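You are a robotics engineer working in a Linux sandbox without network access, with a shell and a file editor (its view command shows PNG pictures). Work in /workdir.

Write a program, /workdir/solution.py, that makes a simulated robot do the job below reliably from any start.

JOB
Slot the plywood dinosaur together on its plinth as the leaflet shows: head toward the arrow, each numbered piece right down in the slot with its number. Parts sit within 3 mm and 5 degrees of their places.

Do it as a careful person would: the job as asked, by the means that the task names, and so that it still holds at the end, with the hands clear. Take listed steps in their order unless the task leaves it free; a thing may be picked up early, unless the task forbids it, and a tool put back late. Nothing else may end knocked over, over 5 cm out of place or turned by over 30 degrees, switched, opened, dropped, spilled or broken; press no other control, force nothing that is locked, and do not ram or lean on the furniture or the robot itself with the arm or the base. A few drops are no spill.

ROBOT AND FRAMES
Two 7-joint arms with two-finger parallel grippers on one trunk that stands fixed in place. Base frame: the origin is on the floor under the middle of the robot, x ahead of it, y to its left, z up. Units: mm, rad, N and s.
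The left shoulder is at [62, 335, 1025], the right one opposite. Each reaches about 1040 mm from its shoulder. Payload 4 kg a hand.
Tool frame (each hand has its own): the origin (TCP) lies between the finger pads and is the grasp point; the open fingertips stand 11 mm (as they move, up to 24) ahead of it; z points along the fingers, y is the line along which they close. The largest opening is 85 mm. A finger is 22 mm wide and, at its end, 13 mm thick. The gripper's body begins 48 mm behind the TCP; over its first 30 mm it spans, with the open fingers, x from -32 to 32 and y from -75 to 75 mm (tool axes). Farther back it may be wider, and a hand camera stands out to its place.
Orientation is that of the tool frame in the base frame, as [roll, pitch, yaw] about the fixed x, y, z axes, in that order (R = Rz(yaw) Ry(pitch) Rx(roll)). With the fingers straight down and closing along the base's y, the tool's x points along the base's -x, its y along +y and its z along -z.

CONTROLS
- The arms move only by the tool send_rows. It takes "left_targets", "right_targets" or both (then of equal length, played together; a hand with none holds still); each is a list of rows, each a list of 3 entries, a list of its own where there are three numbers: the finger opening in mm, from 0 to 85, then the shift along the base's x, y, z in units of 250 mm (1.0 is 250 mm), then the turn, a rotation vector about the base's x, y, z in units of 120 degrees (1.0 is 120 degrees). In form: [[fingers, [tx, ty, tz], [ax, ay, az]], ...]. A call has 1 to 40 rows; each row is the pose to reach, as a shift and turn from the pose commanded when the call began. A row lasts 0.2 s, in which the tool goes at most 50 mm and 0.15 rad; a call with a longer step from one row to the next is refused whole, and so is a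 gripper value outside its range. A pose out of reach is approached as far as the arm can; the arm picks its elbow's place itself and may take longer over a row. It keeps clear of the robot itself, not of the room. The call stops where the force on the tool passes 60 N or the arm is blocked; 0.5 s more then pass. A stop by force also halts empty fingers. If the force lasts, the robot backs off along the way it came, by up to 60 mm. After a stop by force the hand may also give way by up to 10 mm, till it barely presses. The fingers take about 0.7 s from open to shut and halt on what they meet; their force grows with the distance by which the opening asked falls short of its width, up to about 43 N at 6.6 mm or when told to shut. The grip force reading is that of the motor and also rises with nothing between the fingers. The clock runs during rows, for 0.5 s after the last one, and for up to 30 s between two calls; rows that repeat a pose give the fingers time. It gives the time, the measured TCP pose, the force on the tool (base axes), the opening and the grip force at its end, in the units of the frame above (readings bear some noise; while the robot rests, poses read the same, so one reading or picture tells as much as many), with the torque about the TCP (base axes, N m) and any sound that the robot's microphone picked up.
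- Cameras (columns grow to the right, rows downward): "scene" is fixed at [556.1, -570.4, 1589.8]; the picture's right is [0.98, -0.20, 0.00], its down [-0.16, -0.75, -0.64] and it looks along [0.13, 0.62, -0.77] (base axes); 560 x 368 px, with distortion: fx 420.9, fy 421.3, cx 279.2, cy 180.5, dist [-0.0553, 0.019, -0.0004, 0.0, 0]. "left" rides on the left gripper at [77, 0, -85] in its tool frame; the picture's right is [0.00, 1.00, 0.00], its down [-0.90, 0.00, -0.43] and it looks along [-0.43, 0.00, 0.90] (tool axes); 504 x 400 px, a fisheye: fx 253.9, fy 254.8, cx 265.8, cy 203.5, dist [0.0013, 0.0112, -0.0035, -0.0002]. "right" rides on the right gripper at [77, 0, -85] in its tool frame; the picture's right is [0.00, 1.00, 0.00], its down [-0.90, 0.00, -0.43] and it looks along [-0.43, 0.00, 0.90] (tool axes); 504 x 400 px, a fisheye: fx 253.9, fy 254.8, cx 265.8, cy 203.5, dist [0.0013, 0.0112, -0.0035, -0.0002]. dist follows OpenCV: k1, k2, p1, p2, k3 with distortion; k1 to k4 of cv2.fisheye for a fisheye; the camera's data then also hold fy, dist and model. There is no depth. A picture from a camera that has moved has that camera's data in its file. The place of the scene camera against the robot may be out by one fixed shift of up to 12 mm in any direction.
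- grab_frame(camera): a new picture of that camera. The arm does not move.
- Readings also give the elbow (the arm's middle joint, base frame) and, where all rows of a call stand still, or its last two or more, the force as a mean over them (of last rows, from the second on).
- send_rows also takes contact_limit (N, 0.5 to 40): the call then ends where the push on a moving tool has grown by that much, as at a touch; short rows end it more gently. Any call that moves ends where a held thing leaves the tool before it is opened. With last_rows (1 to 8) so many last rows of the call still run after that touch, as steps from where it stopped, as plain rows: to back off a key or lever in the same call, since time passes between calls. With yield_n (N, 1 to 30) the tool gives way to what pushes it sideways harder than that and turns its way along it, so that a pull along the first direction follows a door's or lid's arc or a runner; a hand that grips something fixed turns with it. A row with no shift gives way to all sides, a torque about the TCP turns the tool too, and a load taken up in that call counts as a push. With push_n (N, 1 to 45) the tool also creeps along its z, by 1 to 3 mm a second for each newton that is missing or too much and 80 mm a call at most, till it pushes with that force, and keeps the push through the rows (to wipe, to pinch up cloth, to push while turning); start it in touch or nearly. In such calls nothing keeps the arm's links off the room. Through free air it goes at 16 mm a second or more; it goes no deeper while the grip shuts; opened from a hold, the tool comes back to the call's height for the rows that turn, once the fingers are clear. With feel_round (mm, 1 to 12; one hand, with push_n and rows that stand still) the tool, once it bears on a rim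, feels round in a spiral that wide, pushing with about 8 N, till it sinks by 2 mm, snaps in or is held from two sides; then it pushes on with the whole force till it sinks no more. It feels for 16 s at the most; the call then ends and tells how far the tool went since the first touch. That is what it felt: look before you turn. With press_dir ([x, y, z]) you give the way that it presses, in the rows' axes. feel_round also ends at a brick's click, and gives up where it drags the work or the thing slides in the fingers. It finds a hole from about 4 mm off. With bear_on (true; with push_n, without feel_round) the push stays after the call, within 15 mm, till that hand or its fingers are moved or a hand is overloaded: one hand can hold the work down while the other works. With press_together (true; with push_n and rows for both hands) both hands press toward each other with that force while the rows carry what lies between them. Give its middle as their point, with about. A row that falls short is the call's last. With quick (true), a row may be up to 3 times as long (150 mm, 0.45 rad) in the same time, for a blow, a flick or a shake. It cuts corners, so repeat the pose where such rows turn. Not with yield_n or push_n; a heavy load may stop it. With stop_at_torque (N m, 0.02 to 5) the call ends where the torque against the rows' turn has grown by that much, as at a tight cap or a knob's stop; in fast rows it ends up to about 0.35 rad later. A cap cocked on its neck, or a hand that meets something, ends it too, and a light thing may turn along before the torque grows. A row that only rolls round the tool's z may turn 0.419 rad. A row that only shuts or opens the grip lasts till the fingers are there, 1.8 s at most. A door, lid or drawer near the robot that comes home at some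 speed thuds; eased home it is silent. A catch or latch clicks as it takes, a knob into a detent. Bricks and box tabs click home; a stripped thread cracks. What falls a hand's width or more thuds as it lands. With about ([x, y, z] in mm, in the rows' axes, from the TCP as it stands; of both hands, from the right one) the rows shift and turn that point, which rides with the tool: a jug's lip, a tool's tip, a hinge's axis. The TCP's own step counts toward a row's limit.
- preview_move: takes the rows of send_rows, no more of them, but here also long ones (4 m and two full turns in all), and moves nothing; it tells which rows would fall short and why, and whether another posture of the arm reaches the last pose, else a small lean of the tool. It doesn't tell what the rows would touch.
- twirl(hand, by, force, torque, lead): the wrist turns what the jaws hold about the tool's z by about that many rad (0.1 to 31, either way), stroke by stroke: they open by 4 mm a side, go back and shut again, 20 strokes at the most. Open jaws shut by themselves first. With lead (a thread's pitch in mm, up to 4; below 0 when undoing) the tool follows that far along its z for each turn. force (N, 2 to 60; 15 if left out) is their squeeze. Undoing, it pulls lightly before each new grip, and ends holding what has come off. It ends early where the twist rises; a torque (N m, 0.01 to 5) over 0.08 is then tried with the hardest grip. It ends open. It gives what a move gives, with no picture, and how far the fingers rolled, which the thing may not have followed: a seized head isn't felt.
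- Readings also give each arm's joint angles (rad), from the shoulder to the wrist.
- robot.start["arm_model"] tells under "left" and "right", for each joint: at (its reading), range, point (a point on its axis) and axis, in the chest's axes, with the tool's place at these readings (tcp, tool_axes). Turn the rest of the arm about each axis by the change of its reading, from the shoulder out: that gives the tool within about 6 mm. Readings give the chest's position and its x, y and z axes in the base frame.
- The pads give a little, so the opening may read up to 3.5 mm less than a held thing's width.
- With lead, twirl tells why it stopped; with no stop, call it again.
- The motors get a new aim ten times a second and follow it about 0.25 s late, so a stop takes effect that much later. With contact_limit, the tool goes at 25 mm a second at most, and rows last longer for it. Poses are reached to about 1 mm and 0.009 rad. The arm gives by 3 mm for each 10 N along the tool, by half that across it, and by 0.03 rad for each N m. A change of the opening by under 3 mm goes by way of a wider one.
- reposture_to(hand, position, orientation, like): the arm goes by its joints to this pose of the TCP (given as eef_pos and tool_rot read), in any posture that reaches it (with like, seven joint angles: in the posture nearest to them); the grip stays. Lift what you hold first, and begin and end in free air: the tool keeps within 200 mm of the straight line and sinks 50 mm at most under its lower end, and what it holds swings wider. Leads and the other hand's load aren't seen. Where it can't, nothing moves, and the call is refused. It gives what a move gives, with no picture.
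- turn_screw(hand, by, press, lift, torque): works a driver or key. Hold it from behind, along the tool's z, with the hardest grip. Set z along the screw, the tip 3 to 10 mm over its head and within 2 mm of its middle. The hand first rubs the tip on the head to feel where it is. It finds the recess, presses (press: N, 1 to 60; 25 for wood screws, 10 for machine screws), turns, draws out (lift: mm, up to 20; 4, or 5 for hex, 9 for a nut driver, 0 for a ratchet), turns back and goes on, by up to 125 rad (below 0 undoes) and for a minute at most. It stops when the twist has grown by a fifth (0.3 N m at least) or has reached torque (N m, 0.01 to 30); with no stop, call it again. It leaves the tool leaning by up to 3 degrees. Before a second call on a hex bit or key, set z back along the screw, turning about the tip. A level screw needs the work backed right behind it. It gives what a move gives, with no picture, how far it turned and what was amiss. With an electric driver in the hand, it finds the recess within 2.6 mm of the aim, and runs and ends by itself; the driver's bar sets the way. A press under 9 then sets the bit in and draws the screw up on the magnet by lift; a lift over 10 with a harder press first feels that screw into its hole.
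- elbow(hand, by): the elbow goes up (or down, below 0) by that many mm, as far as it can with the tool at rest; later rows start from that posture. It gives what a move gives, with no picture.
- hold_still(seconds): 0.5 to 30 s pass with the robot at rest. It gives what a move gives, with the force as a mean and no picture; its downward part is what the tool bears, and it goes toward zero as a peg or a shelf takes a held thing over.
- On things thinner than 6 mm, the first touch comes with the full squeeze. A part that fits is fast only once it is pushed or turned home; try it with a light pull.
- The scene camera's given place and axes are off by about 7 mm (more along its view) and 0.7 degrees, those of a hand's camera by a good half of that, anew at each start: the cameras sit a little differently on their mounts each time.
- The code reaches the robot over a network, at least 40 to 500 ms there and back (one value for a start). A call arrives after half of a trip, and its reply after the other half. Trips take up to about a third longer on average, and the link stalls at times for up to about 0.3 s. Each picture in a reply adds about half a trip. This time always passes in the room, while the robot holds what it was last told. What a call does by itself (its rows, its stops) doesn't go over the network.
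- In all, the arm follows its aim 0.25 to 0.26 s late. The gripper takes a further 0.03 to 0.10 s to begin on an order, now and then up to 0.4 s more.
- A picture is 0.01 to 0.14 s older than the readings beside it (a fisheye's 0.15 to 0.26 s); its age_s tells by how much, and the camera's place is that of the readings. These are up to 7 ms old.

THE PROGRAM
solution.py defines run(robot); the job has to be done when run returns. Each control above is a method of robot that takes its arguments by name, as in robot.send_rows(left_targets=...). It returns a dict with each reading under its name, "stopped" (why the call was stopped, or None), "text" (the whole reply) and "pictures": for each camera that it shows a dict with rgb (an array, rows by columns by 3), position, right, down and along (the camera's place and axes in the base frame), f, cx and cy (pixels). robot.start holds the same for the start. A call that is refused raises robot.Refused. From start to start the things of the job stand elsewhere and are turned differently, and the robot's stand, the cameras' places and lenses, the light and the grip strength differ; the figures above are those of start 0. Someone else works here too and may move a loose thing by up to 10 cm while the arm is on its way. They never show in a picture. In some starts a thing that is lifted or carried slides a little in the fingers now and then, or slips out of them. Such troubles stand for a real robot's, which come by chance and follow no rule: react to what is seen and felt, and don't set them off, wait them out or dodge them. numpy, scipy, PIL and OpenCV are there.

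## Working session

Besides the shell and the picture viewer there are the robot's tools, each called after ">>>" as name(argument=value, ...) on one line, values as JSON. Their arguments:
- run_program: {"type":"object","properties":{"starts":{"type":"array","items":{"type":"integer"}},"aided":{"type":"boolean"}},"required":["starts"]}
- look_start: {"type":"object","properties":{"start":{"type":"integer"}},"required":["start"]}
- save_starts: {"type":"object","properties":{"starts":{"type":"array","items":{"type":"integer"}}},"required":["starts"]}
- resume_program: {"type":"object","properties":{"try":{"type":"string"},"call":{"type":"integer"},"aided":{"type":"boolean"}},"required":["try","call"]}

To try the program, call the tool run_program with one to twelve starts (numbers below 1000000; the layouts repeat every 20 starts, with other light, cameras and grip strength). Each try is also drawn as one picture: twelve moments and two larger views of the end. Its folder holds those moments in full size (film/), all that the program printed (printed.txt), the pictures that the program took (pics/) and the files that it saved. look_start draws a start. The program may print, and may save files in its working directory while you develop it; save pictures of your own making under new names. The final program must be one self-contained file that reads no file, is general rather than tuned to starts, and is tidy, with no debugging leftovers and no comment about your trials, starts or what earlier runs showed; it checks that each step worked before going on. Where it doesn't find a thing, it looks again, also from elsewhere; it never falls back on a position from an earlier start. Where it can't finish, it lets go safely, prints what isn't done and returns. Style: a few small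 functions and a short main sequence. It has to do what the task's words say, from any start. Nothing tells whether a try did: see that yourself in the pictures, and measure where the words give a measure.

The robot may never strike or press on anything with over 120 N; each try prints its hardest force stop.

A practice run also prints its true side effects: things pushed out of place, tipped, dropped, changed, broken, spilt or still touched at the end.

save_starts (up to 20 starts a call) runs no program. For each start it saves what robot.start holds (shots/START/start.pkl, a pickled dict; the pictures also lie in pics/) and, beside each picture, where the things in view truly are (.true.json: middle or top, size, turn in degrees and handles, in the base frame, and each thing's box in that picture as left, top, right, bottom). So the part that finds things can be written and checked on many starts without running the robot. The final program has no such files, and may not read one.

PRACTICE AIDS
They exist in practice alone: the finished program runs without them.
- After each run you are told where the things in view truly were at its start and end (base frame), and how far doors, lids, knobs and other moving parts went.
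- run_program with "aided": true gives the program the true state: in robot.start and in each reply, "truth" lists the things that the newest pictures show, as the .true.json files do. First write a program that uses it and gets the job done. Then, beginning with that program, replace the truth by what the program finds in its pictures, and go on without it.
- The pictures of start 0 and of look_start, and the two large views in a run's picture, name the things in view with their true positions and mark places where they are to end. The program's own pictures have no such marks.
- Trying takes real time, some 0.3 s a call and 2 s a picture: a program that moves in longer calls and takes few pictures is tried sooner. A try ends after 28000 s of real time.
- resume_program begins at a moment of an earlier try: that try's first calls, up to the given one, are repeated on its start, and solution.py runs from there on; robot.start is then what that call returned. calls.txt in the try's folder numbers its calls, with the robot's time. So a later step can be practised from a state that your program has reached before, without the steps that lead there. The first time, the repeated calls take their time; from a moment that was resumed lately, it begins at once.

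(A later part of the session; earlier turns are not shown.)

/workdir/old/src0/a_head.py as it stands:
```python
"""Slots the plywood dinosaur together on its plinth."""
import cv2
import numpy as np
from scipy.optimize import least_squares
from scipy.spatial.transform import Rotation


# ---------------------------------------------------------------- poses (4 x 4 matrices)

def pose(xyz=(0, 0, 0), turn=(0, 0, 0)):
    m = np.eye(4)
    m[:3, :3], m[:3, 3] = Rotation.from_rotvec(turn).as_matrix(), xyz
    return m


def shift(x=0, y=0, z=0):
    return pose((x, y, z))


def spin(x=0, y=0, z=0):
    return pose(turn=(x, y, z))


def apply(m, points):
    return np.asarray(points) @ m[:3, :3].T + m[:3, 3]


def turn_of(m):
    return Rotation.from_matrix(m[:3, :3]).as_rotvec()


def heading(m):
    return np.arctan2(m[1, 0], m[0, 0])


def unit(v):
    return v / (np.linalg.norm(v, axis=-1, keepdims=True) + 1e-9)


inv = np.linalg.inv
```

```bash
cd /workdir; ls; cat build.sh; wc -l src/*; ls runs | tail -5
```

```text
base.py
build.sh
cal0.py
cal17R.npy
dev_drop.py
dev_level.py
dev_log.py
dev_slip.py
e1.py
e2.py
e3.py
e4.py
fits.py
ik.py
lg.py
lib.py
moved.py
mv.py
old
pics
pics.py
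rec.sh
runs
shape0.py
shape1.py
shape2.py
shape3.py
shape4.py
shape5.py
sheet.py
shots
showposes.pkl
solution.py
src
start0
sub.py
t1.py
t2.py
t3.py
t4.py
t5.py
t6.py
tab.py
v
views.pkl
x1.py
#!/bin/bash
# build.sh final | dev [extra files]
if [ "$1" = final ]; then cat src/*.py | grep -v '# DEV$' | python -c "import sys;print(sys.stdin.read().rstrip())" > solution.py
else shift; cat src/*.py dev_log.py "$@" > solution.py; fi
python -m pyflakes solution.py 2>/dev/null; python -c "import ast;ast.parse(open('solution.py').read())"; wc -l solution.py
   83 src/a_head.py
  219 src/b_vision.py
   95 src/c_kit.py
  129 src/d_hands.py
  168 src/e_setup.py
  118 src/f_piece.py
  176 src/g_fallen.py
  139 src/h_job.py
 1127 total
026_start10
026_start11
026_start6
026_start8
026_start9
```

```bash
cd /workdir; cat src/a_head.py src/b_vision.py src/c_kit.py
```

```text
"""Slots the plywood dinosaur together on its plinth.

Lengths are in mm and poses are 4 x 4 matrices. A piece's own frame has its origin in the middle of its
lower edge, x across and y up; the model's lies on the plinth's top, with x toward the tail and z up.
"""
from contextlib import suppress
from functools import reduce
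from itertools import product

import cv2
import numpy as np
from numpy import pi, radians
from numpy.linalg import inv, norm
from scipy.fft import fft2, ifft2, next_fast_len
from scipy.spatial.transform import Rotation


# ---------------------------------------------------------------- poses

def pose(xyz=(0, 0, 0), turn=(0, 0, 0)):
    m = np.eye(4)
    m[:3, :3], m[:3, 3] = cv2.Rodrigues(np.array(turn, float))[0], xyz
    return m


def shift(x=0, y=0, z=0):
    return pose((x, y, z))


def spin(x=0, y=0, z=0):
    return pose(turn=(x, y, z))


def apply(m, points):
    return np.asarray(points) @ m[:3, :3].T + m[:3, 3]


def place_of(m):
    return m[:3, 3]


def turn_of(m):
    return Rotation.from_matrix(m[:3, :3]).as_rotvec()


def heading_of(m):
    return np.arctan2(m[1, 0], m[0, 0])


def distance(a, b):
    return norm(place_of(a) - place_of(b))


def raised(at, height):
    return shift(z=height - place_of(at)[2]) @ at


def turned(at, turn):
    return shift(*place_of(at)) @ spin(*turn) @ shift(*-place_of(at)) @ at


def between(a, b, part):
    return shift(*part * (place_of(b) - place_of(a))) @ turned(a, part * turn_of(b @ inv(a)))


def unit(v):
    return v / (norm(v, axis=-1, keepdims=True) + 1e-9)


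class Play:
    """An unknown shift and turn, of about so many mm along and rad about each axis; fit() finds it."""

    def __init__(self, mm, rad):
        self.spread = np.r_[np.broadcast_to(mm, 3), np.broadcast_to(rad, 3)]
        self.x = np.zeros(6)


def resolve(chain):
    """The pose at the end of a chain of poses and Plays."""
    links = [pose(*np.split(link.x * link.spread, 2)) if isinstance(link, Play) else link for link in chain]
    return reduce(np.matmul, links, np.eye(4))


# ---------------------------------------------------------------- seeing

class Slab:
    """An outline in the x-y plane (anticlockwise), drawn out along z; marks are dark patches on its top."""

    def __init__(self, outline, thick=6.0, marks=()):
        self.outline, self.thick = np.array(outline, float), thick
        self.rim = self.samples([self.outline], 2.0)
        self.marks = self.samples([np.array(mark, float)[::-1] for mark in marks], 1.0)
        self.low = np.append(self.outline.min(0), -thick / 2)
        self.high = np.append(self.outline.max(0), thick / 2)
        self.middle = (self.low + self.high) / 2
        moments = cv2.moments(np.float32(self.outline))
        self.balance = moments["m01"] / moments["m00"]
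        solid = np.zeros((2 * (self.high - self.low)[1::-1] + 2).astype(int), np.uint8)
        cv2.fillPoly(solid, [np.int32(16 * (self.outline - self.low[:2]))], 1, shift=3)
        self.solid = cv2.erode(solid, np.ones((3, 3)), borderValue=0) > 0

    @staticmethod
    def samples(loops, step):
        """Points along the loops, and the outward normal at each."""
        rows = []
        for loop in loops:
            for a, b in zip(loop, np.roll(loop, -1, 0)):
                n = int(norm(b - a) / step + 0.3)
                dx, dy = unit(b - a)
                rows += [[*(a + (b - a) * (k + 1) / (n + 1)), 0, dy, -dx, 0] for k in range(n)]
        return np.hsplit(np.reshape(rows, (-1, 6)), 2)

    def hides(self, eye, points):
        """Which points lie behind this slab as seen from the eye (all in its own frame)."""
        ray = points - eye + 1e-9
        a, b = (self.low - eye) / ray, (self.high - eye) / ray
        enter = np.maximum(np.minimum(a, b).max(-1), 0)
        leave = np.minimum(np.maximum(a, b).min(-1), 1 - 1 / norm(ray, axis=-1))
        hidden = enter < leave
        along = np.linspace(enter[hidden], leave[hidden], 10)[..., None]
        cells = (2 * (eye + along * ray[hidden] - self.low) + 0.5).astype(int)
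        hidden[hidden] = self.solid[cells[..., 1], cells[..., 0]].any(0)
        return hidden

    def facing(self, at, eye):
        """How squarely the eye sees the front (1) or the back (-1)."""
        return unit(eye - apply(at, self.middle)) @ at[:3, 2]

    def cast(self, at, eye, side):
        """The edges of one face as the eye casts them on the x-y plane: points, outward normals, and the scale."""
        points, normals = (np.vstack(both) for both in zip(self.rim, self.marks))
        rays = apply(at, points + [(0, 0, side * self.thick / 2)]) - eye
        scale = -eye[2] / rays[:, 2:]
        across = np.cross(np.cross([0, 0, side], normals) @ at[:3, :3].T, -rays)
        return (eye + scale * rays)[:, :2], unit(across[:, :2]), scale.mean()

    def edges(self, eye, thinnest):
        """The edges that face the eye: points, ways across them toward the darker side, and channels.

        The cut walls are burnt dark (channel 0); a face with no wall in sight ends where the wood's colour does (1).
        """
        near = np.array([0, 0, np.sign(eye[2])])
        points, normals = self.rim
        far = norm(eye - points, axis=1)
        wall = self.thick * ((eye - points) * normals).sum(1) > thinnest * far ** 2
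        face = ~wall & (abs(eye[2]) > self.thick / 2 + 0.15 * far)
        sets = [(points[wall], normals[wall], side, -side, 0) for side in (near, -near)]
        sets += [(points[face], normals[face], near, normals[face], 1), (*self.marks, near, self.marks[1], 0)]
        rows = np.vstack([np.c_[p + side * self.thick / 2, np.cross([0, 0, 1], n), way + 0 * p, np.full(len(p), channel)]
                          for p, n, side, way, channel in sets])
        points, tangents, ways, channels = np.hsplit(rows, [3, 6, 9])
        across = unit(np.cross(tangents, points - eye))
        return points, across * np.sign((across * ways).sum(1))[:, None], channels[:, 0].astype(int)


class Picture:
    """One picture of a hand camera; eye is the chain to the camera's pose, hands the slabs that stand in the way."""

    def __init__(self, data, lens, hands):
        self.data, self.hands = data, hands
        given = Rotation.from_matrix(np.c_[data["right"], data["down"], data["along"]])
        self.eye = [pose(data["position"], given.as_rotvec()), lens]
        r, g, b = np.moveaxis(np.float32(data["rgb"]), 2, 0)
        level = cv2.GaussianBlur((r + g + b) / 3, (0, 0), 12) + 15
        self.channels = np.dstack([(g + b) / 2, r - b]) / level[..., None]
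        lit = cv2.dilate(np.uint8(r + g + b > 12), np.ones((3, 3)))
        self.inside = np.float32(cv2.erode(lit, np.ones((13, 13)), borderValue=0))

    def place(self):
        return place_of(resolve(self.eye))

    def project(self, points):
        x, y, z = np.moveaxis(apply(inv(resolve(self.eye)), points), -1, 0)
        r = np.hypot(x, y) + 1e-9
        angle, data = np.arctan2(r, z), self.data
        scale = angle * np.polyval([*data["dist"][::-1], 1], angle ** 2) / r
        return np.stack([data["f"] * x * scale + data["cx"], data["fy"] * y * scale + data["cy"]], -1)

    def read(self, image, points):
        """The image's values where a grid of points shows."""
        return cv2.remap(image, np.float32(self.project(points)), None, cv2.INTER_LINEAR)

    def shows(self, points, slabs=()):
        """Which points lie in the picture, and not behind a hand or one of these (slab, pose)."""
        eye = self.place()
        seen = self.read(self.inside, np.array(points, ndmin=3)).reshape(points.shape[:-1]) > 0.5
        for slab, at in [*slabs, *self.hands]:
            seen &= ~slab.hides(apply(inv(at), eye), apply(inv(at), points))
        return seen

    def match(self, slab, at, others, reach):
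        """Looks for the slab's edges within reach (pixels) of where they should be.

        Gives their points, how they move in the picture (pixels per mm), by how much they miss, and weights.
        """
        points, across, channels = slab.edges(apply(inv(at), self.place()), 1.5 / self.data["f"])
        points, across = apply(at, points), across @ at[:3, :3].T
        seen = self.shows(points, [(slab, at)])
        seen &= self.shows(points + 0.8 * across, others) & self.shows(points - 0.8 * across, others)
        points, across, channels, rows = points[seen], across[seen], channels[seen], np.arange(seen.sum())
        if not seen.any():
            return points, across, np.zeros(0), np.zeros(0)
        scale = norm(self.project(points + across) - self.project(points), axis=1)[:, None]
        steps = np.arange(-reach - 1.5, reach + 1.6, 0.5)
        profile = self.read(self.channels, points[:, None] + steps[:, None] * (across / scale)[:, None])[rows, :, channels]
        fall, steps = profile[:, :-4] - profile[:, 4:], steps[3:-3]
        peak = (fall[:, 1:-1] >= fall[:, :-2]) & (fall[:, 1:-1] > fall[:, 2:])
        best = np.argmax(peak * np.minimum(fall[:, 1:-1], 0.3) / (1 + (steps / reach) ** 2), 1)
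        a, b, c = (fall[rows, best + k] for k in range(3))
        miss = steps[best] + np.clip(0.25 * (a - c) / np.minimum(a - 2 * b + c, -1e-6), -0.25, 0.25)
        return points, across * scale, miss, peak[rows, best] * np.clip((b - 0.05) / 0.12, 0, 1)


def leverage(chain, plays, points, pulls):
    """How many pixels the edge points move for each number of each Play."""
    slopes = np.zeros((len(points), len(plays), 6))
    for k, link in enumerate(chain):
        if isinstance(link, Play):
            at = resolve(chain[:k + 1])
            turning = np.cross(points - place_of(at), pulls)
            slopes[:, plays.index(link)] = np.c_[pulls @ at[:3, :3], turning @ at[:3, :3]] * link.spread
    return slopes.reshape(len(points), 6 * len(plays))


def fit(pictures, things, reaches=(5, 3, 2, 1.5), others=()):
    """Sets the Plays in the chains of the things (slab, chain) and cameras so that the edges fit the pictures.

    Gives for each thing the share of its edges that were found in place.
    """
    chains = [chain for _, chain in things] + [picture.eye for picture in pictures]
    plays = list({id(link): link for chain in chains for link in chain if isinstance(link, Play)}.values())
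    for reach in reaches:
        slabs, rows = [(slab, resolve(chain)) for slab, chain in things], []
        for picture in pictures:
            for k, (_, chain) in enumerate(things):
                points, pulls, miss, weight = picture.match(*slabs[k], [*slabs[:k], *slabs[k + 1:], *others], reach)
                slopes = leverage(chain, plays, points, pulls) - leverage(picture.eye, plays, points, pulls)
                rows.append((slopes, miss, weight, np.full(len(miss), k)))
        slopes, miss, weight, owner = map(np.concatenate, zip(*rows))
        x, step = np.concatenate([play.x for play in plays]), np.zeros(6 * len(plays))
        for width in (reach, 0.5 * reach, 0.3 * reach, 0.3 * reach):
            trusted = slopes.T * weight / (1 + ((miss - slopes @ step) / width) ** 2)
            step = np.linalg.solve(trusted @ slopes + np.eye(len(x)), trusted @ miss - x)
        for play, value in zip(plays, (x + step).reshape(-1, 6)):
            play.x = value
    found = weight * (abs(miss - slopes @ step) < 0.8)
    return np.bincount(owner, found, len(things)) / (np.bincount(owner, minlength=len(things)) + 10)


def grid(plane, span, cell):
    x, y = np.meshgrid(*(np.arange(-n, n + 1) * cell for n in np.int32(np.ceil(np.divide(span, cell)))))
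    return apply(plane, np.dstack([x, y, 0 * x]))


def search(picture, slab, plane, span, poses, cell=1.0, others=()):
    """Slides the slab from each pose along the plane, within span, to where its face fits the picture best.

    The poses are given in the plane's frame. Gives (score, pose) for each one whose face is turned to the camera.
    """
    eye, casts = apply(inv(plane), picture.place()), []
    for at in poses:
        facing = slab.facing(at, eye)
        if abs(facing) > 0.3:
            casts.append((at, *slab.cast(at, eye, np.sign(facing))))
    radius = int(max([abs(edge).max() for _, edge, _, _ in casts], default=0) / cell + 2)
    points = grid(plane, np.add(span, radius * cell), cell)
    seen = cv2.erode(np.uint8(picture.shows(points, others)), np.ones((3, 3)))
    down, right = np.gradient(cv2.GaussianBlur(picture.read(picture.channels @ np.float32([1, 0.7]), points), (0, 0), 1))
    slopes = seen * (right + 1j * down) / (np.hypot(right, down) + 0.02)
    spectrum = fft2(slopes, [next_fast_len(size) for size in slopes.shape])
    steps, found = np.array(slopes.shape[::-1]) // 2 - radius, []
    for at, edge, normals, scale in casts:
        template = np.zeros_like(spectrum)
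        np.add.at(template, tuple(np.int32(np.rint(edge / cell) + radius).T[::-1]), normals @ [-1, -1j] / len(edge))
        scores = ifft2(spectrum * fft2(template).conj()).real
        _, score, _, where = cv2.minMaxLoc(scores[:2 * steps[1] + 1, :2 * steps[0] + 1])
        found.append((score, plane @ shift(*(where - steps) * cell / scale) @ at))
    return found


def headings(first, last):
    return [spin(z=radians(angle)) for angle in range(first, last + 1, 3)]


def best(scored, count):
    return sorted(scored, key=lambda entry: -entry[0])[:count]


def refine(picture, slab, guesses, play, others=()):
    """Fits the slab from each guessed pose with this play (mm, rad); gives the best share and its pose."""
    chains = [[at, Play(*play)] for at in guesses]
    return best([(fit([picture], [(slab, chain)], others=others)[0], resolve(chain)) for chain in chains], 1)[0]


def follow(picture, slab, expected, others=()):
    """The share and the pose of a slab that may have slid and turned in its own plane."""
    guesses = [at for _, at in best(search(picture, slab, expected, (35, 35), headings(-45, 45)), 3)]
    unmoved, moved = (refine(picture, slab, poses, ((2, 2, 0), (0, 0, 0.02)), others) for poses in ([expected], guesses))
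    LOG("   guess", unmoved[0], moved[0], place_of(inv(expected) @ moved[1]))  # DEV
    return moved if moved[0] > unmoved[0] + 0.15 else unmoved


# ---------------------------------------------------------------- the kit, as cut

def notch(x, floor, left, right):
    """A slot's outline, walked from its left lip to its right one; the lips stand at these heights."""
    lean = 4 * np.sign(floor - left)
    return [(x - 4.7, left), (x - 3.2, left + lean), (x - 3.2, floor),
            (x + 3.2, floor), (x + 3.2, right + lean), (x + 4.7, right)]


def mirrored(half):
    return [*half, *[(-x, y) for x, y in half[::-1] if x]]


def oval(wide, high, end):
    """A slightly squared ellipse, from (wide, 0) up to where x is end."""
    angles = np.linspace(0, np.arccos((end / wide) ** 1.1), 9)
    return list(zip(wide * np.cos(angles) ** (1 / 1.1), high * np.sin(angles) ** (1 / 1.1)))


def rib(wide, floor):
    arch = oval(wide - 11, floor - 15, 4.7)[::-1] if floor > 20 else [(4.7, 0)]
    return mirrored(notch(0, floor, 0, arch[0][1])[3:5] + arch + oval(wide, floor + 14.4, 8) + [(8, floor + 28)])


def legs(foot, wide):
    toe = [(-12, 44), (-6, 26), (-10, 15.5), (-10, 12), (-6, 12), (-6, 1.5), (-4.5, 0),
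           (4.5, 0), (6, 1.5), (6, 12), (11, 12), (11, 16), (7, 24)]
    hip = [(wide, 48), (wide, 66), (wide - 8, 73), (wide - 8, 87)]
    return mirrored([(0, 48)] + [(foot + x, y) for x, y in toe] + hip + notch(0, 70, 87, 87)[:2:-1])


def frill():
    return mirrored(notch(0, 16, 0, 0)[3:] + [(20, 0), (37.7, 16.1), (43, 22.9), (38.9, 30.4), (41.3, 38.4), (34.8, 43.8),
                                              (34, 52.3), (26, 55), (22.4, 62.6), (13.8, 62.3), (8, 67.7), (0, 65)])


def horns():
    return mirrored(notch(0, 14, 0, 0)[3:] + [(15, 0), (15, 30), (21, 44), (23, 66), (14, 48), (6, 34), (0, 34)])


def spine():
    def slots(*numbers):
        return [point for number in numbers for point in notch(*SLOTS[number])[::-1]]

    head = [(-131, 35), (-140.3, 50.3), (-143.3, 30.9), (-153.3, 20.8), (-155.5, 9.3), (-146.3, 14.7), (-129.5, 13.2),
            (-146.9, 7), (-129, 3), (-103, 3), (-91, 7), (-79, 0)]
    under = notch(-63, 18, 0, 0) + notch(63, 18, 0, 0) + [(78, 0), (89, 3), (155, 3), (157, 7)]
    return head + under + slots(9, 8) + [(63, 43)] + slots(7, 6, 5, 4, 3) + [(-63, 42)] + slots(2, 1)


def plinth():
    corners = [(73, 30), (-73, 30), (-73, -30), (73, -30)]
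    outline = [(x + 22 * np.cos(a), y + 22 * np.sin(a))
               for k, (x, y) in enumerate(corners) for a in radians(90 * k + np.arange(0, 91, 30))]
    mortises = [np.add([(-4.3, -7.3), (4.3, -7.3), (4.3, 7.3), (-4.3, 7.3)], middle)
                for middle in [(-63, -22), (-63, 22), (63, -30), (63, 30)]]
    return Slab(outline, 18, mortises + [[(-90, 0), (-61, -8), (-70, 0), (-61, 8)]])


class Piece:
    """A piece with its seat in the model and the fingertips' place on it.

    On its way down it can first touch its support at the height meets over the seat; from enters on the slots guide it.
    """

    def __init__(self, name, outline, seat, tips, meets, enters):
        self.name, self.slab, self.seat, self.tips, self.meets, self.enters = name, Slab(outline), seat, tips, meets, enters


def crosswise(x, z):
    return shift(x, 0, z) @ spin(z=pi / 2) @ spin(x=pi / 2)


def numbered(number, name, outline, floor, tips):
    x, spine_floor, *lips = SLOTS[number]
    depths = max(lips) - spine_floor, floor if floor < 20 else 15.5
    return Piece(f"{name} ({number})", outline, crosswise(x, 40 + spine_floor - floor), tips, sum(depths), max(depths))


SLOTS = {1: (-109, 29, 40.5, 41.4), 2: (-87, 26, 39.5, 39.5), 3: (-42, 34, 45.8, 47.5), 4: (-21, 37, 49.3, 49.8),
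         5: (0, 39, 51.5, 51.8), 6: (21, 38, 50.6, 50.3), 7: (42, 35, 48.5, 46.9), 8: (87, 23, 37.4, 34.6),
         9: (109, 16, 30.5, 27)}
RIBS = [(3, "shoulder rib", 30, 32.3, 42), (4, "chest rib", 38, 42.3, 52), (5, "belly rib", 45, 49, 58),
        (6, "flank rib", 34, 37.2, 46), (7, "loin rib", 26, 27.3, 37), (8, "large tail bone", 20, 18.15, 28),
        (9, "small tail bone", 15, 14, 28)]
PLINTH = plinth()
RACK = Slab([(-100, -175), (100, -175), (100, 175), (-100, 175)], 15)
LEGS = [Piece("fore legs", legs(22, 31), crosswise(-63, -12), (0, 60), 12, 12),
        Piece("hind legs", legs(30, 40), crosswise(63, -12), (0, 60), 12, 12)]
SPINE = Piece("spine", spine(), shift(z=40) @ spin(x=pi / 2), (0, 25), 35, 18)
KIT = [*LEGS, SPINE,
       *[numbered(number, name, rib(wide, floor), floor, (0, tips)) for number, name, wide, floor, tips in RIBS],
       numbered(2, "frill", frill(), 16, (0, 35)), numbered(1, "horns", horns(), 14, (-5, 30))]
```

```bash
cd /workdir; cat src/d_hands.py src/e_setup.py
```

```text
# ---------------------------------------------------------------- the hands

TABLE = 740
CLEAR = TABLE + 280
UPRIGHT = (0, 0.7, 0, 1.5, 0, 0.9, 0)
SIDELONG = (0, 1, 0.45, 1.4, 1.7, -1.5, 0.7)
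ELBOW_OUT = (-1.6, 1.1, -0.6, 1.7, -0.9, 1.3, -2.2)
PALM = Slab([(-75, -48), (-75, -250), (75, -250), (75, -48)], 70)
CAMERA = Slab([(30, -72), (30, -130), (100, -130), (100, -72)], 100)


class Trouble(Exception):
    """A step that didn't work."""


def aim(point, heading, tilt=0.0):
    """The tool at this point, its camera toward the heading and its fingers tilted that way from straight down."""
    return shift(*point) @ spin(z=heading) @ spin(y=-tilt) @ spin(x=pi)


def view(point, away, heading, tilt, roll=0.0):
    """The tool's pose for its camera to see this point, clear of the fingers, along the line that aim() gives."""
    return aim(point, heading, tilt) @ spin(z=roll) @ shift(z=-away) @ spin(y=radians(10)) @ shift(-77, 0, 85)


def fingertip(width):
    """How far the fingertips stand ahead of the TCP at this opening."""
    return (57 ** 2 - (width / 2 - 6) ** 2) ** 0.5 - 32.7


def gripper(at, width):
    """The gripper as slabs with their poses, a little larger than it is."""
    gap, tip, at = width / 2, fingertip(width), at @ spin(z=pi / 2) @ spin(x=pi / 2)
    finger = Slab([(gap - 1, tip), (gap - 1, -15), (0, -40), (0, -60), (72, -60), (gap + 30, -25), (gap + 15, -8), (gap + 14, tip)], 26)
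    return [(finger, at), (finger, at @ spin(y=pi)), (PALM, at)]


class Hand:
    """An arm with its gripper and camera.

    The tool's pose reads as at and was commanded as told; hold is its pose in the frame of the piece that it has taken.
    """

    def __init__(self, robot, name, side):
        self.robot, self.name, self.shoulder = robot, name, np.array([62, 335 * side, 1025])
        self.opening, self.lens, self.hold, self.other = 85.0, Play(4, 0.007), None, None
        self.read(robot.start)

    def read(self, reply):
        turn = Rotation.from_euler("xyz", reply[f"{self.name}_tool_rot"]).as_rotvec()
        self.at = self.told = pose(reply[f"{self.name}_eef_pos"], turn)
        self.width, self.force = reply[f"{self.name}_grip_width"], reply[f"{self.name}_ft_force"]

    def move(self, *path, step=45, **options):
        """Sends the tool through these poses; tells whether it was stopped on the way."""
        rows = []
        for start, end in zip([self.told, *path], path):
            count = int(max(distance(start, end) / step, norm(turn_of(end @ inv(start))) / 0.14)) + 1
            for part in range(1, count + 1):
                at = between(start, end, part / count)
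                rows.append([self.opening, ((place_of(at) - place_of(self.told)) / 250).tolist(),
                             (turn_of(at @ inv(self.told)) / radians(120)).tolist()])
        reply = self.robot.send_rows(**{f"{self.name}_targets": rows + rows[-1:]}, **options)
        self.read(reply)
        if not reply["stopped"] and distance(self.at, path[-1]) < 3:
            self.told = between(path[-1], self.at, 0.5)
        return bool(reply["stopped"])

    def go(self, *path, within=5.0, **options):
        """Like move, through free air: the tool has to arrive, and corrects itself till it is that near."""
        for _ in range(8):
            if self.move(*path, **options):
                raise Trouble(f"the {self.name} hand was stopped on its way")
            if distance(self.at, path[-1]) < within:
                return
            path = path[-1:]
        if distance(self.at, path[-1]) > 5:
            raise Trouble(f"the {self.name} hand didn't get to its place")

    def strain(self, *poses):
        """By how much the wrist would be beyond easy reach at the farthest of these poses."""
        return max(0, *(norm(apply(at, (0, 0, -310)) - self.shoulder) - 712 for at in poses))

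    def leaned(self, at):
        """This pose, with the wrist leaned toward the shoulder as far as it takes to reach it."""
        axis = unit(np.cross(self.shoulder - place_of(at), at[:3, 2]))
        return min((turned(at, lean * axis) for lean in np.arange(0, 0.8, 0.02)), key=self.strain)

    def rise(self):
        if place_of(self.at)[2] < CLEAR - 20:
            self.go(self.leaned(raised(self.told, CLEAR)))

    def swing(self, goal, posture):
        """Goes by the joints into the posture most like this one; where no way is found, it starts from nearer."""
        for _ in range(5):
            try:
                self.read(self.robot.reposture_to(hand=self.name, position=place_of(goal).tolist(), like=list(posture),
                                                  orientation=Rotation.from_matrix(goal[:3, :3]).as_euler("xyz").tolist()))
                break
            except self.robot.Refused:
                self.move(self.leaned(between(self.told, goal, 0.35)))
        if distance(self.at, goal) > 20:
            raise Trouble(f"the {self.name} hand didn't get across")

    def travel(self, goal, posture=UPRIGHT):
        """Goes up, across, and down to the goal."""
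        self.rise()
        self.swing(self.leaned(raised(goal, CLEAR)), posture)
        self.go(goal)

    def park(self):
        home = aim((500, 1.2 * self.shoulder[1], CLEAR), 0)
        if distance(self.at, home) > 5:
            self.travel(home)

    def grip(self, opening):
        """Sets the fingers, with the arm at rest."""
        self.opening = float(opening)
        self.read(self.robot.send_rows(**{f"{self.name}_targets": [[self.opening, [0, 0, 0], [0, 0, 0]]] * 2}))

    def holds(self):
        """Whether the fingers are shut on a piece's faces."""
        return self.opening == 0 and 4 < self.width < 8

    def look(self):
        data = self.robot.grab_frame(camera=self.name)["pictures"][self.name]
        return Picture(data, self.lens, gripper(self.at, self.width) + gripper(self.other.at, self.other.width))


# ---------------------------------------------------------------- the plinth

def overview(hand, y):
    hand.travel(aim((560, y, CLEAR), 0, radians(20)))
    return hand.look()


class Model:
    """The plinth's pose as last seen, and the pieces that are in it."""

    def __init__(self):
        self.at, self.built = None, []

    def things(self, base):
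        """The plinth and its pieces as fit() takes them; base is the chain to the model's pose."""
        pieces = [(piece.slab, [*base, piece.seat, Play((0.4, 0.3, 0.7), (0.015, 0.004, 0.008))]) for piece in self.built]
        return [(PLINTH, [*base, shift(z=-PLINTH.thick / 2)]), *pieces]

    def slabs(self):
        return [(slab, resolve(chain)) for slab, chain in self.things([self.at])]

    def find(self, hand, near):
        """Finds the model from above, round this y."""
        for y in (near, near - 120, near + 80):
            picture, plane = overview(hand, y), shift(660, y, TABLE + PLINTH.thick / 2)
            guesses = best(search(picture, PLINTH, plane, (200, 240), headings(0, 357), 2), 6)
            bases = [[at @ shift(z=PLINTH.thick / 2), Play((4, 4, 0), (0, 0, 0.05))] for _, at in guesses]
            share, base = best([(fit([picture], self.things(base)).mean(), base) for base in bases], 1)[0]
            LOG("plinth", share, place_of(resolve(base)), np.degrees(heading_of(resolve(base))))  # DEV
            if share > 0.3:
                self.at = resolve(base)
                return
        raise Trouble("the plinth isn't in sight")


def upright_over(plinth, point):
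    """The tool straight down over this point of the plinth, its fingers in line with it."""
    return aim(apply(plinth, point), heading_of(plinth) % pi - pi / 2)


def hover(hand, plinth, at):
    """Goes high over this pose of the tool; tells whether the plinth still lies where it was seen."""
    hand.go(hand.leaned(shift(z=130) @ at))
    share, at = refine(hand.look(), PLINTH, [plinth @ shift(z=-PLINTH.thick / 2)], ((4, 4, 0), (0, 0, 0.05)))
    LOG("  still there", share, place_of(at))  # DEV
    return share > 0.25


def drag_plinth(hand, plinth, goal):
    """Slides the plinth to this place with the open fingertips pressed on it."""
    top, way = upright_over(plinth, (0, 0, 11)), shift(*(goal - place_of(plinth))[:2])
    hand.opening = 85.0
    if hover(hand, plinth, top):
        hand.go(shift(z=8) @ top)
        if hand.move(shift(z=-8) @ top, step=3, contact_limit=5):
            hand.move(hand.told, hand.told, push_n=15)
            hand.move(way @ hand.told, step=20, push_n=15)
        hand.move(shift(z=60) @ hand.told)


def turn_plinth(hand, plinth, angle):
    """Turns the plinth by about this angle, pushing one end of a long side round the other end."""
    def swung(end, part):
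        return plinth @ shift(x=-70 * end) @ spin(z=angle * part) @ shift(x=70 * end) @ inv(plinth)

    end = min((1, -1), key=lambda end: apply(swung(end, 1), place_of(plinth)) @ [0.3, 1, 0])
    side = -end * np.sign(angle)
    touch, clear = (upright_over(plinth, (60 * end, side * y, 14)) for y in (63, 80))
    hand.opening = 0.0
    if hover(hand, plinth, clear):
        hand.go(hand.leaned(shift(z=20) @ clear))
        if not hand.move(hand.leaned(clear), step=5, contact_limit=6):
            hand.move(*[hand.leaned(swung(end, part) @ touch) for part in np.linspace(0, 1, 11)], step=12)
            hand.move(hand.leaned(swung(end, 1) @ clear))
        hand.move(hand.leaned(shift(z=60) @ hand.told))


def bring_plinth(hand, model, rack):
    """Brings the plinth beside the rack, where both hands reach every slot."""
    goal = rack.at @ shift(-51, -286, PLINTH.thick - RACK.thick) @ spin(z=radians(228))
    clearing = apply(rack.at, (-45, -320, 0))
    for _ in range(16):
        model.find(hand, clearing[1])
        angle = turn_of(goal @ inv(model.at))[2]
        if abs(angle) < radians(5) and distance(model.at, goal) < 10:
            return
        if abs(angle) < radians(5):
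            drag_plinth(hand, model.at, place_of(goal))
        elif norm(place_of(model.at) - clearing) > 30:
            drag_plinth(hand, model.at, clearing)
        else:
            turn_plinth(hand, model.at, np.clip(angle, -1.1, 1.1))
    raise Trouble("the plinth wouldn't come to the working place")


def calibrate(hand, model, heading):
    """Finds how the hand's camera sits on its mount, from four looks at the plinth."""
    pictures, hand.opening, hand.lens = [], 85.0, Play(4, 0.007)
    for turn, roll in [(0, 90), (-45, 0), (45, 0), (0, -90)]:
        hand.travel(view(place_of(model.at), 230, heading + radians(turn), radians(30), radians(roll)))
        pictures.append(hand.look())
    base = [model.at, Play((6, 6, 2), (0, 0, 0.03))]
    share = fit(pictures, model.things(base), (24, 16, 12, 8, 5, 3, 2, 1.5))[0]
    LOG("calibrate", share, place_of(resolve(base)), hand.lens.x * hand.lens.spread * [1, 1, 1, 1000, 1000, 1000])  # DEV
    if share < 0.45:
        raise Trouble("the plinth isn't where it was seen")
    model.at, hand.lens = resolve(base), resolve([hand.lens])


# ---------------------------------------------------------------- the rack

class Rack:
    """The blue rack's pose, and those of the pieces that stand in its grooves."""

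    def __init__(self):
        self.at, self.spots = None, {}

    def find(self, hand):
        for y in (200, 100, 300, 400):
            points, picture = grid(shift(640, y, TABLE + RACK.thick), (300, 450), 2), overview(hand, y)
            redness = picture.read(picture.channels[..., 1], points)
            blue = np.uint8(redness < np.percentile(redness, 75) - 0.48)
            blue = cv2.morphologyEx(cv2.morphologyEx(blue, cv2.MORPH_OPEN, np.ones((3, 3))), cv2.MORPH_CLOSE, np.ones((15, 15)))
            for contour in cv2.findContours(blue, cv2.RETR_EXTERNAL, cv2.CHAIN_APPROX_SIMPLE)[0]:
                middle, size, angle = cv2.minAreaRect(np.float32(points[contour[:, 0, 1], contour[:, 0, 0], :2]))
                if np.allclose(sorted(size), 2 * RACK.high[:2], atol=20):
                    self.at = shift(*middle, TABLE + RACK.thick) @ spin(z=radians((angle + 45) % 90 - 45))
                    LOG("rack", place_of(self.at), heading_of(self.at))  # DEV
                    return
        raise Trouble("the rack isn't in sight")

    def view(self, point):
        return view(point, 220, heading_of(self.at), radians(40), pi / 2)

    def standing(self, picture, piece, at, lean=0.01):
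        """How well a piece that stands in a groove about here fits the picture, and its pose."""
        foot, block = raised(at, place_of(self.at)[2] - 9), (RACK, self.at @ shift(z=-RACK.thick / 2))
        return refine(picture, piece.slab, [foot], ((3, 0.7, 1.5), (lean, 0.005, 0.005)), [block])

    def survey(self, hand, pieces):
        """Finds these pieces in the grooves by their shapes."""
        self.find(hand)
        hand.opening, spots = 26.0, {}
        hand.travel(self.view(apply(self.at, (-56, 110, 25))))
        guesses = {piece: [] for piece in pieces}
        for x, y in [(-56, 110), (-56, 0), (-56, -110), (56, -110), (56, 0), (56, 110)]:
            hand.go(self.view(apply(self.at, (x, y, 25))))
            picture = hand.look()
            for piece, groove in product(pieces, (x - 28, x + 28)):
                plane = self.at @ shift(groove, y, -9) @ spin(z=-pi / 2) @ spin(x=pi / 2)
                guesses[piece] += [(*found, picture) for found in search(picture, piece.slab, plane, (70, 6), [shift()])]
        fits = [(*self.standing(picture, piece, at), piece) for piece in pieces for _, at, picture in best(guesses[piece], 4)]
        for share, at, piece in best(fits, len(fits)):
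            if share > 0.35 and piece not in spots and all(distance(at, taken) > 25 for taken in spots.values()):
                self.spots[piece] = spots[piece] = at
                LOG("  survey", piece.name, round(share, 2), place_of(at))  # DEV

    def locate(self, hand, piece):
        """A fresh look at the piece where it last stood; gives its pose, or None if it isn't there."""
        if piece in self.spots:
            hand.opening = 26.0
            hand.travel(self.view(apply(self.spots[piece], (0, 30, 0))))
            share, at = self.standing(hand.look(), piece, self.spots[piece], 0.05)
            LOG("  stands", share, place_of(at))  # DEV
            if share > 0.35:
                return at
```

```bash
cd /workdir; cat src/f_piece.py src/h_job.py
```

```text
# ---------------------------------------------------------------- one piece

CARRY = TABLE + 155
HOVER = 35


def grip_on(piece, tilt):
    """The tool's pose in the piece's frame; the spine is held from its tail's side."""
    side = spin(y=pi) if piece is SPINE else np.eye(4)
    return shift(*piece.tips) @ side @ spin(z=tilt) @ spin(x=pi / 2) @ shift(z=-24)


def over_top(piece):
    """The shift, in the piece's frame, that takes the fingertips from their place on it to well over its top."""
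    return shift(y=piece.slab.high[1] - piece.tips[1] + 20)


def choose_grip(hand, model, piece, at):
    """The grip with the least tilt that keeps the piece in reach, both where it is and over its seat."""
    places = [at @ over_top(piece), model.at @ piece.seat @ shift(y=piece.meets + HOVER)]
    grips = [grip_on(piece, tilt) for tilt in radians(np.arange(20, 46, 5))]
    return min(grips, key=lambda grip: hand.strain(*(place @ grip for place in places)))


def take(hand, piece, at, grip):
    """Comes in over the piece's top, shuts the fingers on its faces and lifts it a little."""
    opening = hand.opening
    hand.go(at @ grip, step=8, contact_limit=8, within=2)
    hand.grip(0)
    LOG("  picked", piece.name, hand.width, place_of(hand.at) - place_of(at @ grip), np.degrees(turn_of(inv(grip_on(piece, 0)) @ grip)))  # DEV
    if not hand.holds():
        hand.grip(opening)
        raise Trouble(f"the fingers missed the {piece.name}")
    hand.hold = inv(at) @ hand.at
    hand.go(shift(z=15) @ hand.told, step=8)


def watch(hand, model, piece):
    """Sets the idle hand so that its camera sees the piece's face as it goes in."""
    point, heading = apply(model.at @ piece.seat, (0, piece.meets + 28, 0)), heading_of(model.at)
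    if piece is SPINE:
        goal, posture = view(point, 230, heading + pi / 2, radians(55), pi / 2), UPRIGHT
    else:
        goal, posture = view(point, 180, heading - radians(160), radians(60), -pi / 2), SIDELONG
    hand.opening = 26.0
    if norm(turn_of(goal @ inv(hand.at))) > 0.2:
        hand.travel(goal @ shift(z=-80), posture)
    if distance(hand.at, goal) > 8:
        hand.go(goal)


def sight(hand, model, piece, expected, out_of_plane):
    """Fits the model, and a piece that may have slid in its own plane, to both hands' pictures.

    Gives the piece's pose, and its seat as its supports really stand.
    """
    own, side = hand.look(), hand.other.look()
    _, near = follow(side, piece.slab, expected, model.slabs())
    loose = [near @ shift(*piece.tips), Play((2, 3, 0.25), (out_of_plane, 0.004, 0.03)), inv(shift(*piece.tips))]
    own.eye.append(Play(0.6, 0.001))
    side.eye.append(Play(1.5, 0.003))
    base = [model.at, Play((4, 4, 0.5), (0.001, 0.001, 0.02))]
    things = model.things(base)
    *shares, share = fit([own, side], [*things, (piece.slab, loose)], (8, 5, 3, 2, 1.5))
    DEV([own, side], [*things, (piece.slab, loose)])  # DEV
    LOG("  sight", np.array(shares), round(share, 2), "off", place_of(inv(expected) @ resolve(loose)), np.degrees(turn_of(inv(expected) @ resolve(loose))), "model", place_of(inv(model.at) @ resolve(base)))  # DEV
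    if np.mean(shares) < 0.25 or share < 0.3:
        raise Trouble(f"the model or the {piece.name} isn't where it should be")
    model.at = resolve(base)
    supports = [] if piece in LEGS else LEGS if piece is SPINE else [SPINE]
    seats = [resolve(chain) @ inv(part.seat) @ piece.seat for part, (_, chain) in zip(model.built, things[1:]) if part in supports]
    return resolve(loose), between(seats[0], seats[-1], 0.5) if seats else model.at @ piece.seat


def carry(hand, seat):
    hand.go(hand.leaned(raised(hand.told @ inv(hand.hold), CARRY) @ hand.hold))
    hand.go(hand.leaned(raised(seat, CARRY) @ hand.hold))


def lower(hand, piece, seat):
    """Lowers the piece in short steps, keeping it in line, till the slots guide it; tells whether it went in."""
    for height in np.linspace(piece.meets + 3, piece.enters - 6, 3 if piece in LEGS else 6):
        for _ in range(6):
            if hand.move(seat @ shift(y=height) @ hand.hold) or hand.force[2] > 4:
                LOG("   blocked", height, place_of(inv(seat) @ hand.at @ inv(hand.hold)), hand.force)  # DEV
                return False
            across, _, along = place_of(inv(seat) @ hand.at @ inv(hand.hold))
            LOG("   step", round(height, 1), place_of(inv(seat) @ hand.at @ inv(hand.hold)), hand.force)  # DEV
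            if max(abs(across), abs(along)) < 0.8 or height < piece.enters - 5.5:
                break
    return True


def insert(hand, model, piece):
    """Lines the held piece up by sight, lowers it into its slot, lets it slide home and draws back; gives its seat.

    It is never pressed down: a push on the head or the tail would lever the spine out of the legs.
    """
    seat = model.at @ piece.seat
    for _ in range(8):
        for height in (HOVER, 4):
            hand.go(seat @ shift(y=piece.meets + height) @ hand.hold, step=15)
            if not hand.holds():
                raise Trouble(f"the {piece.name} slipped out of the fingers")
            held, seat = sight(hand, model, piece, hand.at @ inv(hand.hold), 0.004)
            hand.hold = inv(held) @ hand.at
        if lower(hand, piece, seat):
            hand.grip(9.5)
            hand.go(shift(z=8) @ hand.told @ inv(hand.hold) @ over_top(piece) @ hand.hold, step=12)
            return seat
    raise Trouble(f"the {piece.name} didn't enter its slot")


def seated(at, seat):
    off = inv(seat) @ at
    return place_of(off)[1] < 2 and norm(place_of(off)) < 3 and norm(turn_of(off)) < radians(4)


# ---------------------------------------------------------------- the job

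class Bench:
    """The two hands, the rack and the model."""

    def __init__(self, robot):
        self.left, self.right = Hand(robot, "left", 1), Hand(robot, "right", -1)
        self.left.other, self.right.other = self.right, self.left
        self.rack, self.model = Rack(), Model()

    def missing(self):
        return [piece for piece in KIT if piece not in self.model.built]

    def clear(self):
        for step in (self.left.rise, self.right.rise, self.right.park, self.left.park):
            step()


def set_up(bench):
    """Gets to know the cameras, puts the plinth in its working place and finds the pieces in the rack."""
    left, right, rack, model = bench.left, bench.right, bench.rack, bench.model
    right.park()
    rack.find(left)
    left.park()
    model.find(right, place_of(rack.at)[1] - 320)
    calibrate(right, model, radians(30))
    bring_plinth(right, model, rack)
    right.park()
    calibrate(left, model, radians(-42))
    rack.survey(left, KIT)


def fetch(bench, hand, piece):
    """Takes the piece from its groove, or from wherever else it has got to; tells whether it was found."""
    left, rack, model = bench.left, bench.rack, bench.model
    at = rack.locate(left, piece)
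    if at is None:
        rack.survey(left, bench.missing())
        at = rack.locate(left, piece)
    if at is None:
        return recover(bench, hand, piece)
    if hand is left:
        watch(bench.right, model, piece)
    else:
        left.park()
    grip, hand.opening = choose_grip(hand, model, piece, at), 26.0
    hand.travel(at @ over_top(piece) @ grip)
    take(hand, piece, at, grip)
    return True


def build_in(bench, piece):
    """Fetches the piece, slots it in and checks its seat; one that is nowhere else may have dropped into its slot."""
    LOG(piece.name)  # DEV
    hand, model = bench.right if piece is SPINE else bench.left, bench.model
    seat = model.at @ piece.seat
    if hand.holds() or fetch(bench, hand, piece):
        carry(hand, seat)
        watch(hand.other, model, piece)
        seat = insert(hand, model, piece)
    else:
        bench.clear()
        hand.opening = 9.5
        hand.travel(seat @ shift(y=15) @ over_top(piece) @ choose_grip(hand, model, piece, seat))
        watch(hand.other, model, piece)
    at, seat = sight(hand, model, piece, seat, 0.02)
    LOG("  check", place_of(inv(seat) @ at), np.degrees(turn_of(inv(seat) @ at)))  # DEV
    if not seated(at, seat):
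        take(hand, piece, at, choose_grip(hand, model, piece, at))
        raise Trouble(f"the {piece.name} didn't go right down")
    model.built.append(piece)


def inspect(bench):
    """Looks at the finished model from three sides; a piece that isn't seen in its place counts as not done."""
    model, pictures = bench.model, []
    bench.clear()
    for hand, heading in [(bench.right, 100), (bench.right, 30), (bench.left, -42)]:
        hand.travel(view(apply(model.at, (0, 0, 60)), 240, radians(heading), radians(35)))
        pictures.append(hand.look())
        hand.park()
    things = model.things([model.at, Play((4, 4, 0.5), (0.001, 0.001, 0.02))])
    shares = fit(pictures, things)[1:]
    DEV(pictures, things)  # DEV
    LOG("inspect", shares)  # DEV
    model.built = [piece for piece, share in zip(model.built, shares) if share > 0.2]


def regain(bench):
    """Takes the hands clear and finds the model anew; a plinth that is still bare is brought back to its place."""
    bench.clear()
    hand, model = bench.left if bench.right.holds() else bench.right, bench.model
    if model.built:
        model.find(hand, place_of(model.at)[1])
    elif bench.rack.spots:
        bring_plinth(hand, model, bench.rack)
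    hand.park()


def insist(bench, step, *arguments):
    """Runs a step, and after any trouble starts it again."""
    for attempt in range(6):
        try:
            if attempt:
                regain(bench)
            return step(bench, *arguments)
        except Exception as trouble:
            LOG("TROUBLE", repr(trouble)[8:])  # DEV
            if not isinstance(trouble, Trouble): LOG("BUG", __import__("traceback").format_exc())  # DEV
            print(f"Trouble: {trouble}.")
    raise Trouble("the same step went wrong six times")


def put_back(bench):
    """Sets a piece that is still in a hand back into its groove, and parks the hands."""
    for hand in (bench.left, bench.right):
        if hand.holds():
            spot = bench.rack.spots[bench.missing()[0]] @ hand.hold
            hand.travel(shift(z=40) @ spot)
            hand.move(spot, step=5, contact_limit=4)
            hand.grip(12)
    bench.clear()


def run(robot):
    bench = Bench(robot)
    try:
        insist(bench, set_up)
        for piece in KIT:
            insist(bench, build_in, piece)
        insist(bench, inspect)
    except Trouble as trouble:
        print(f"Giving up: {trouble}.")
        with suppress(Trouble):
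            insist(bench, put_back)
    missing = ", ".join(piece.name for piece in bench.missing())
    print(f"Not in place: {missing}." if missing else "The dinosaur is complete.")
```

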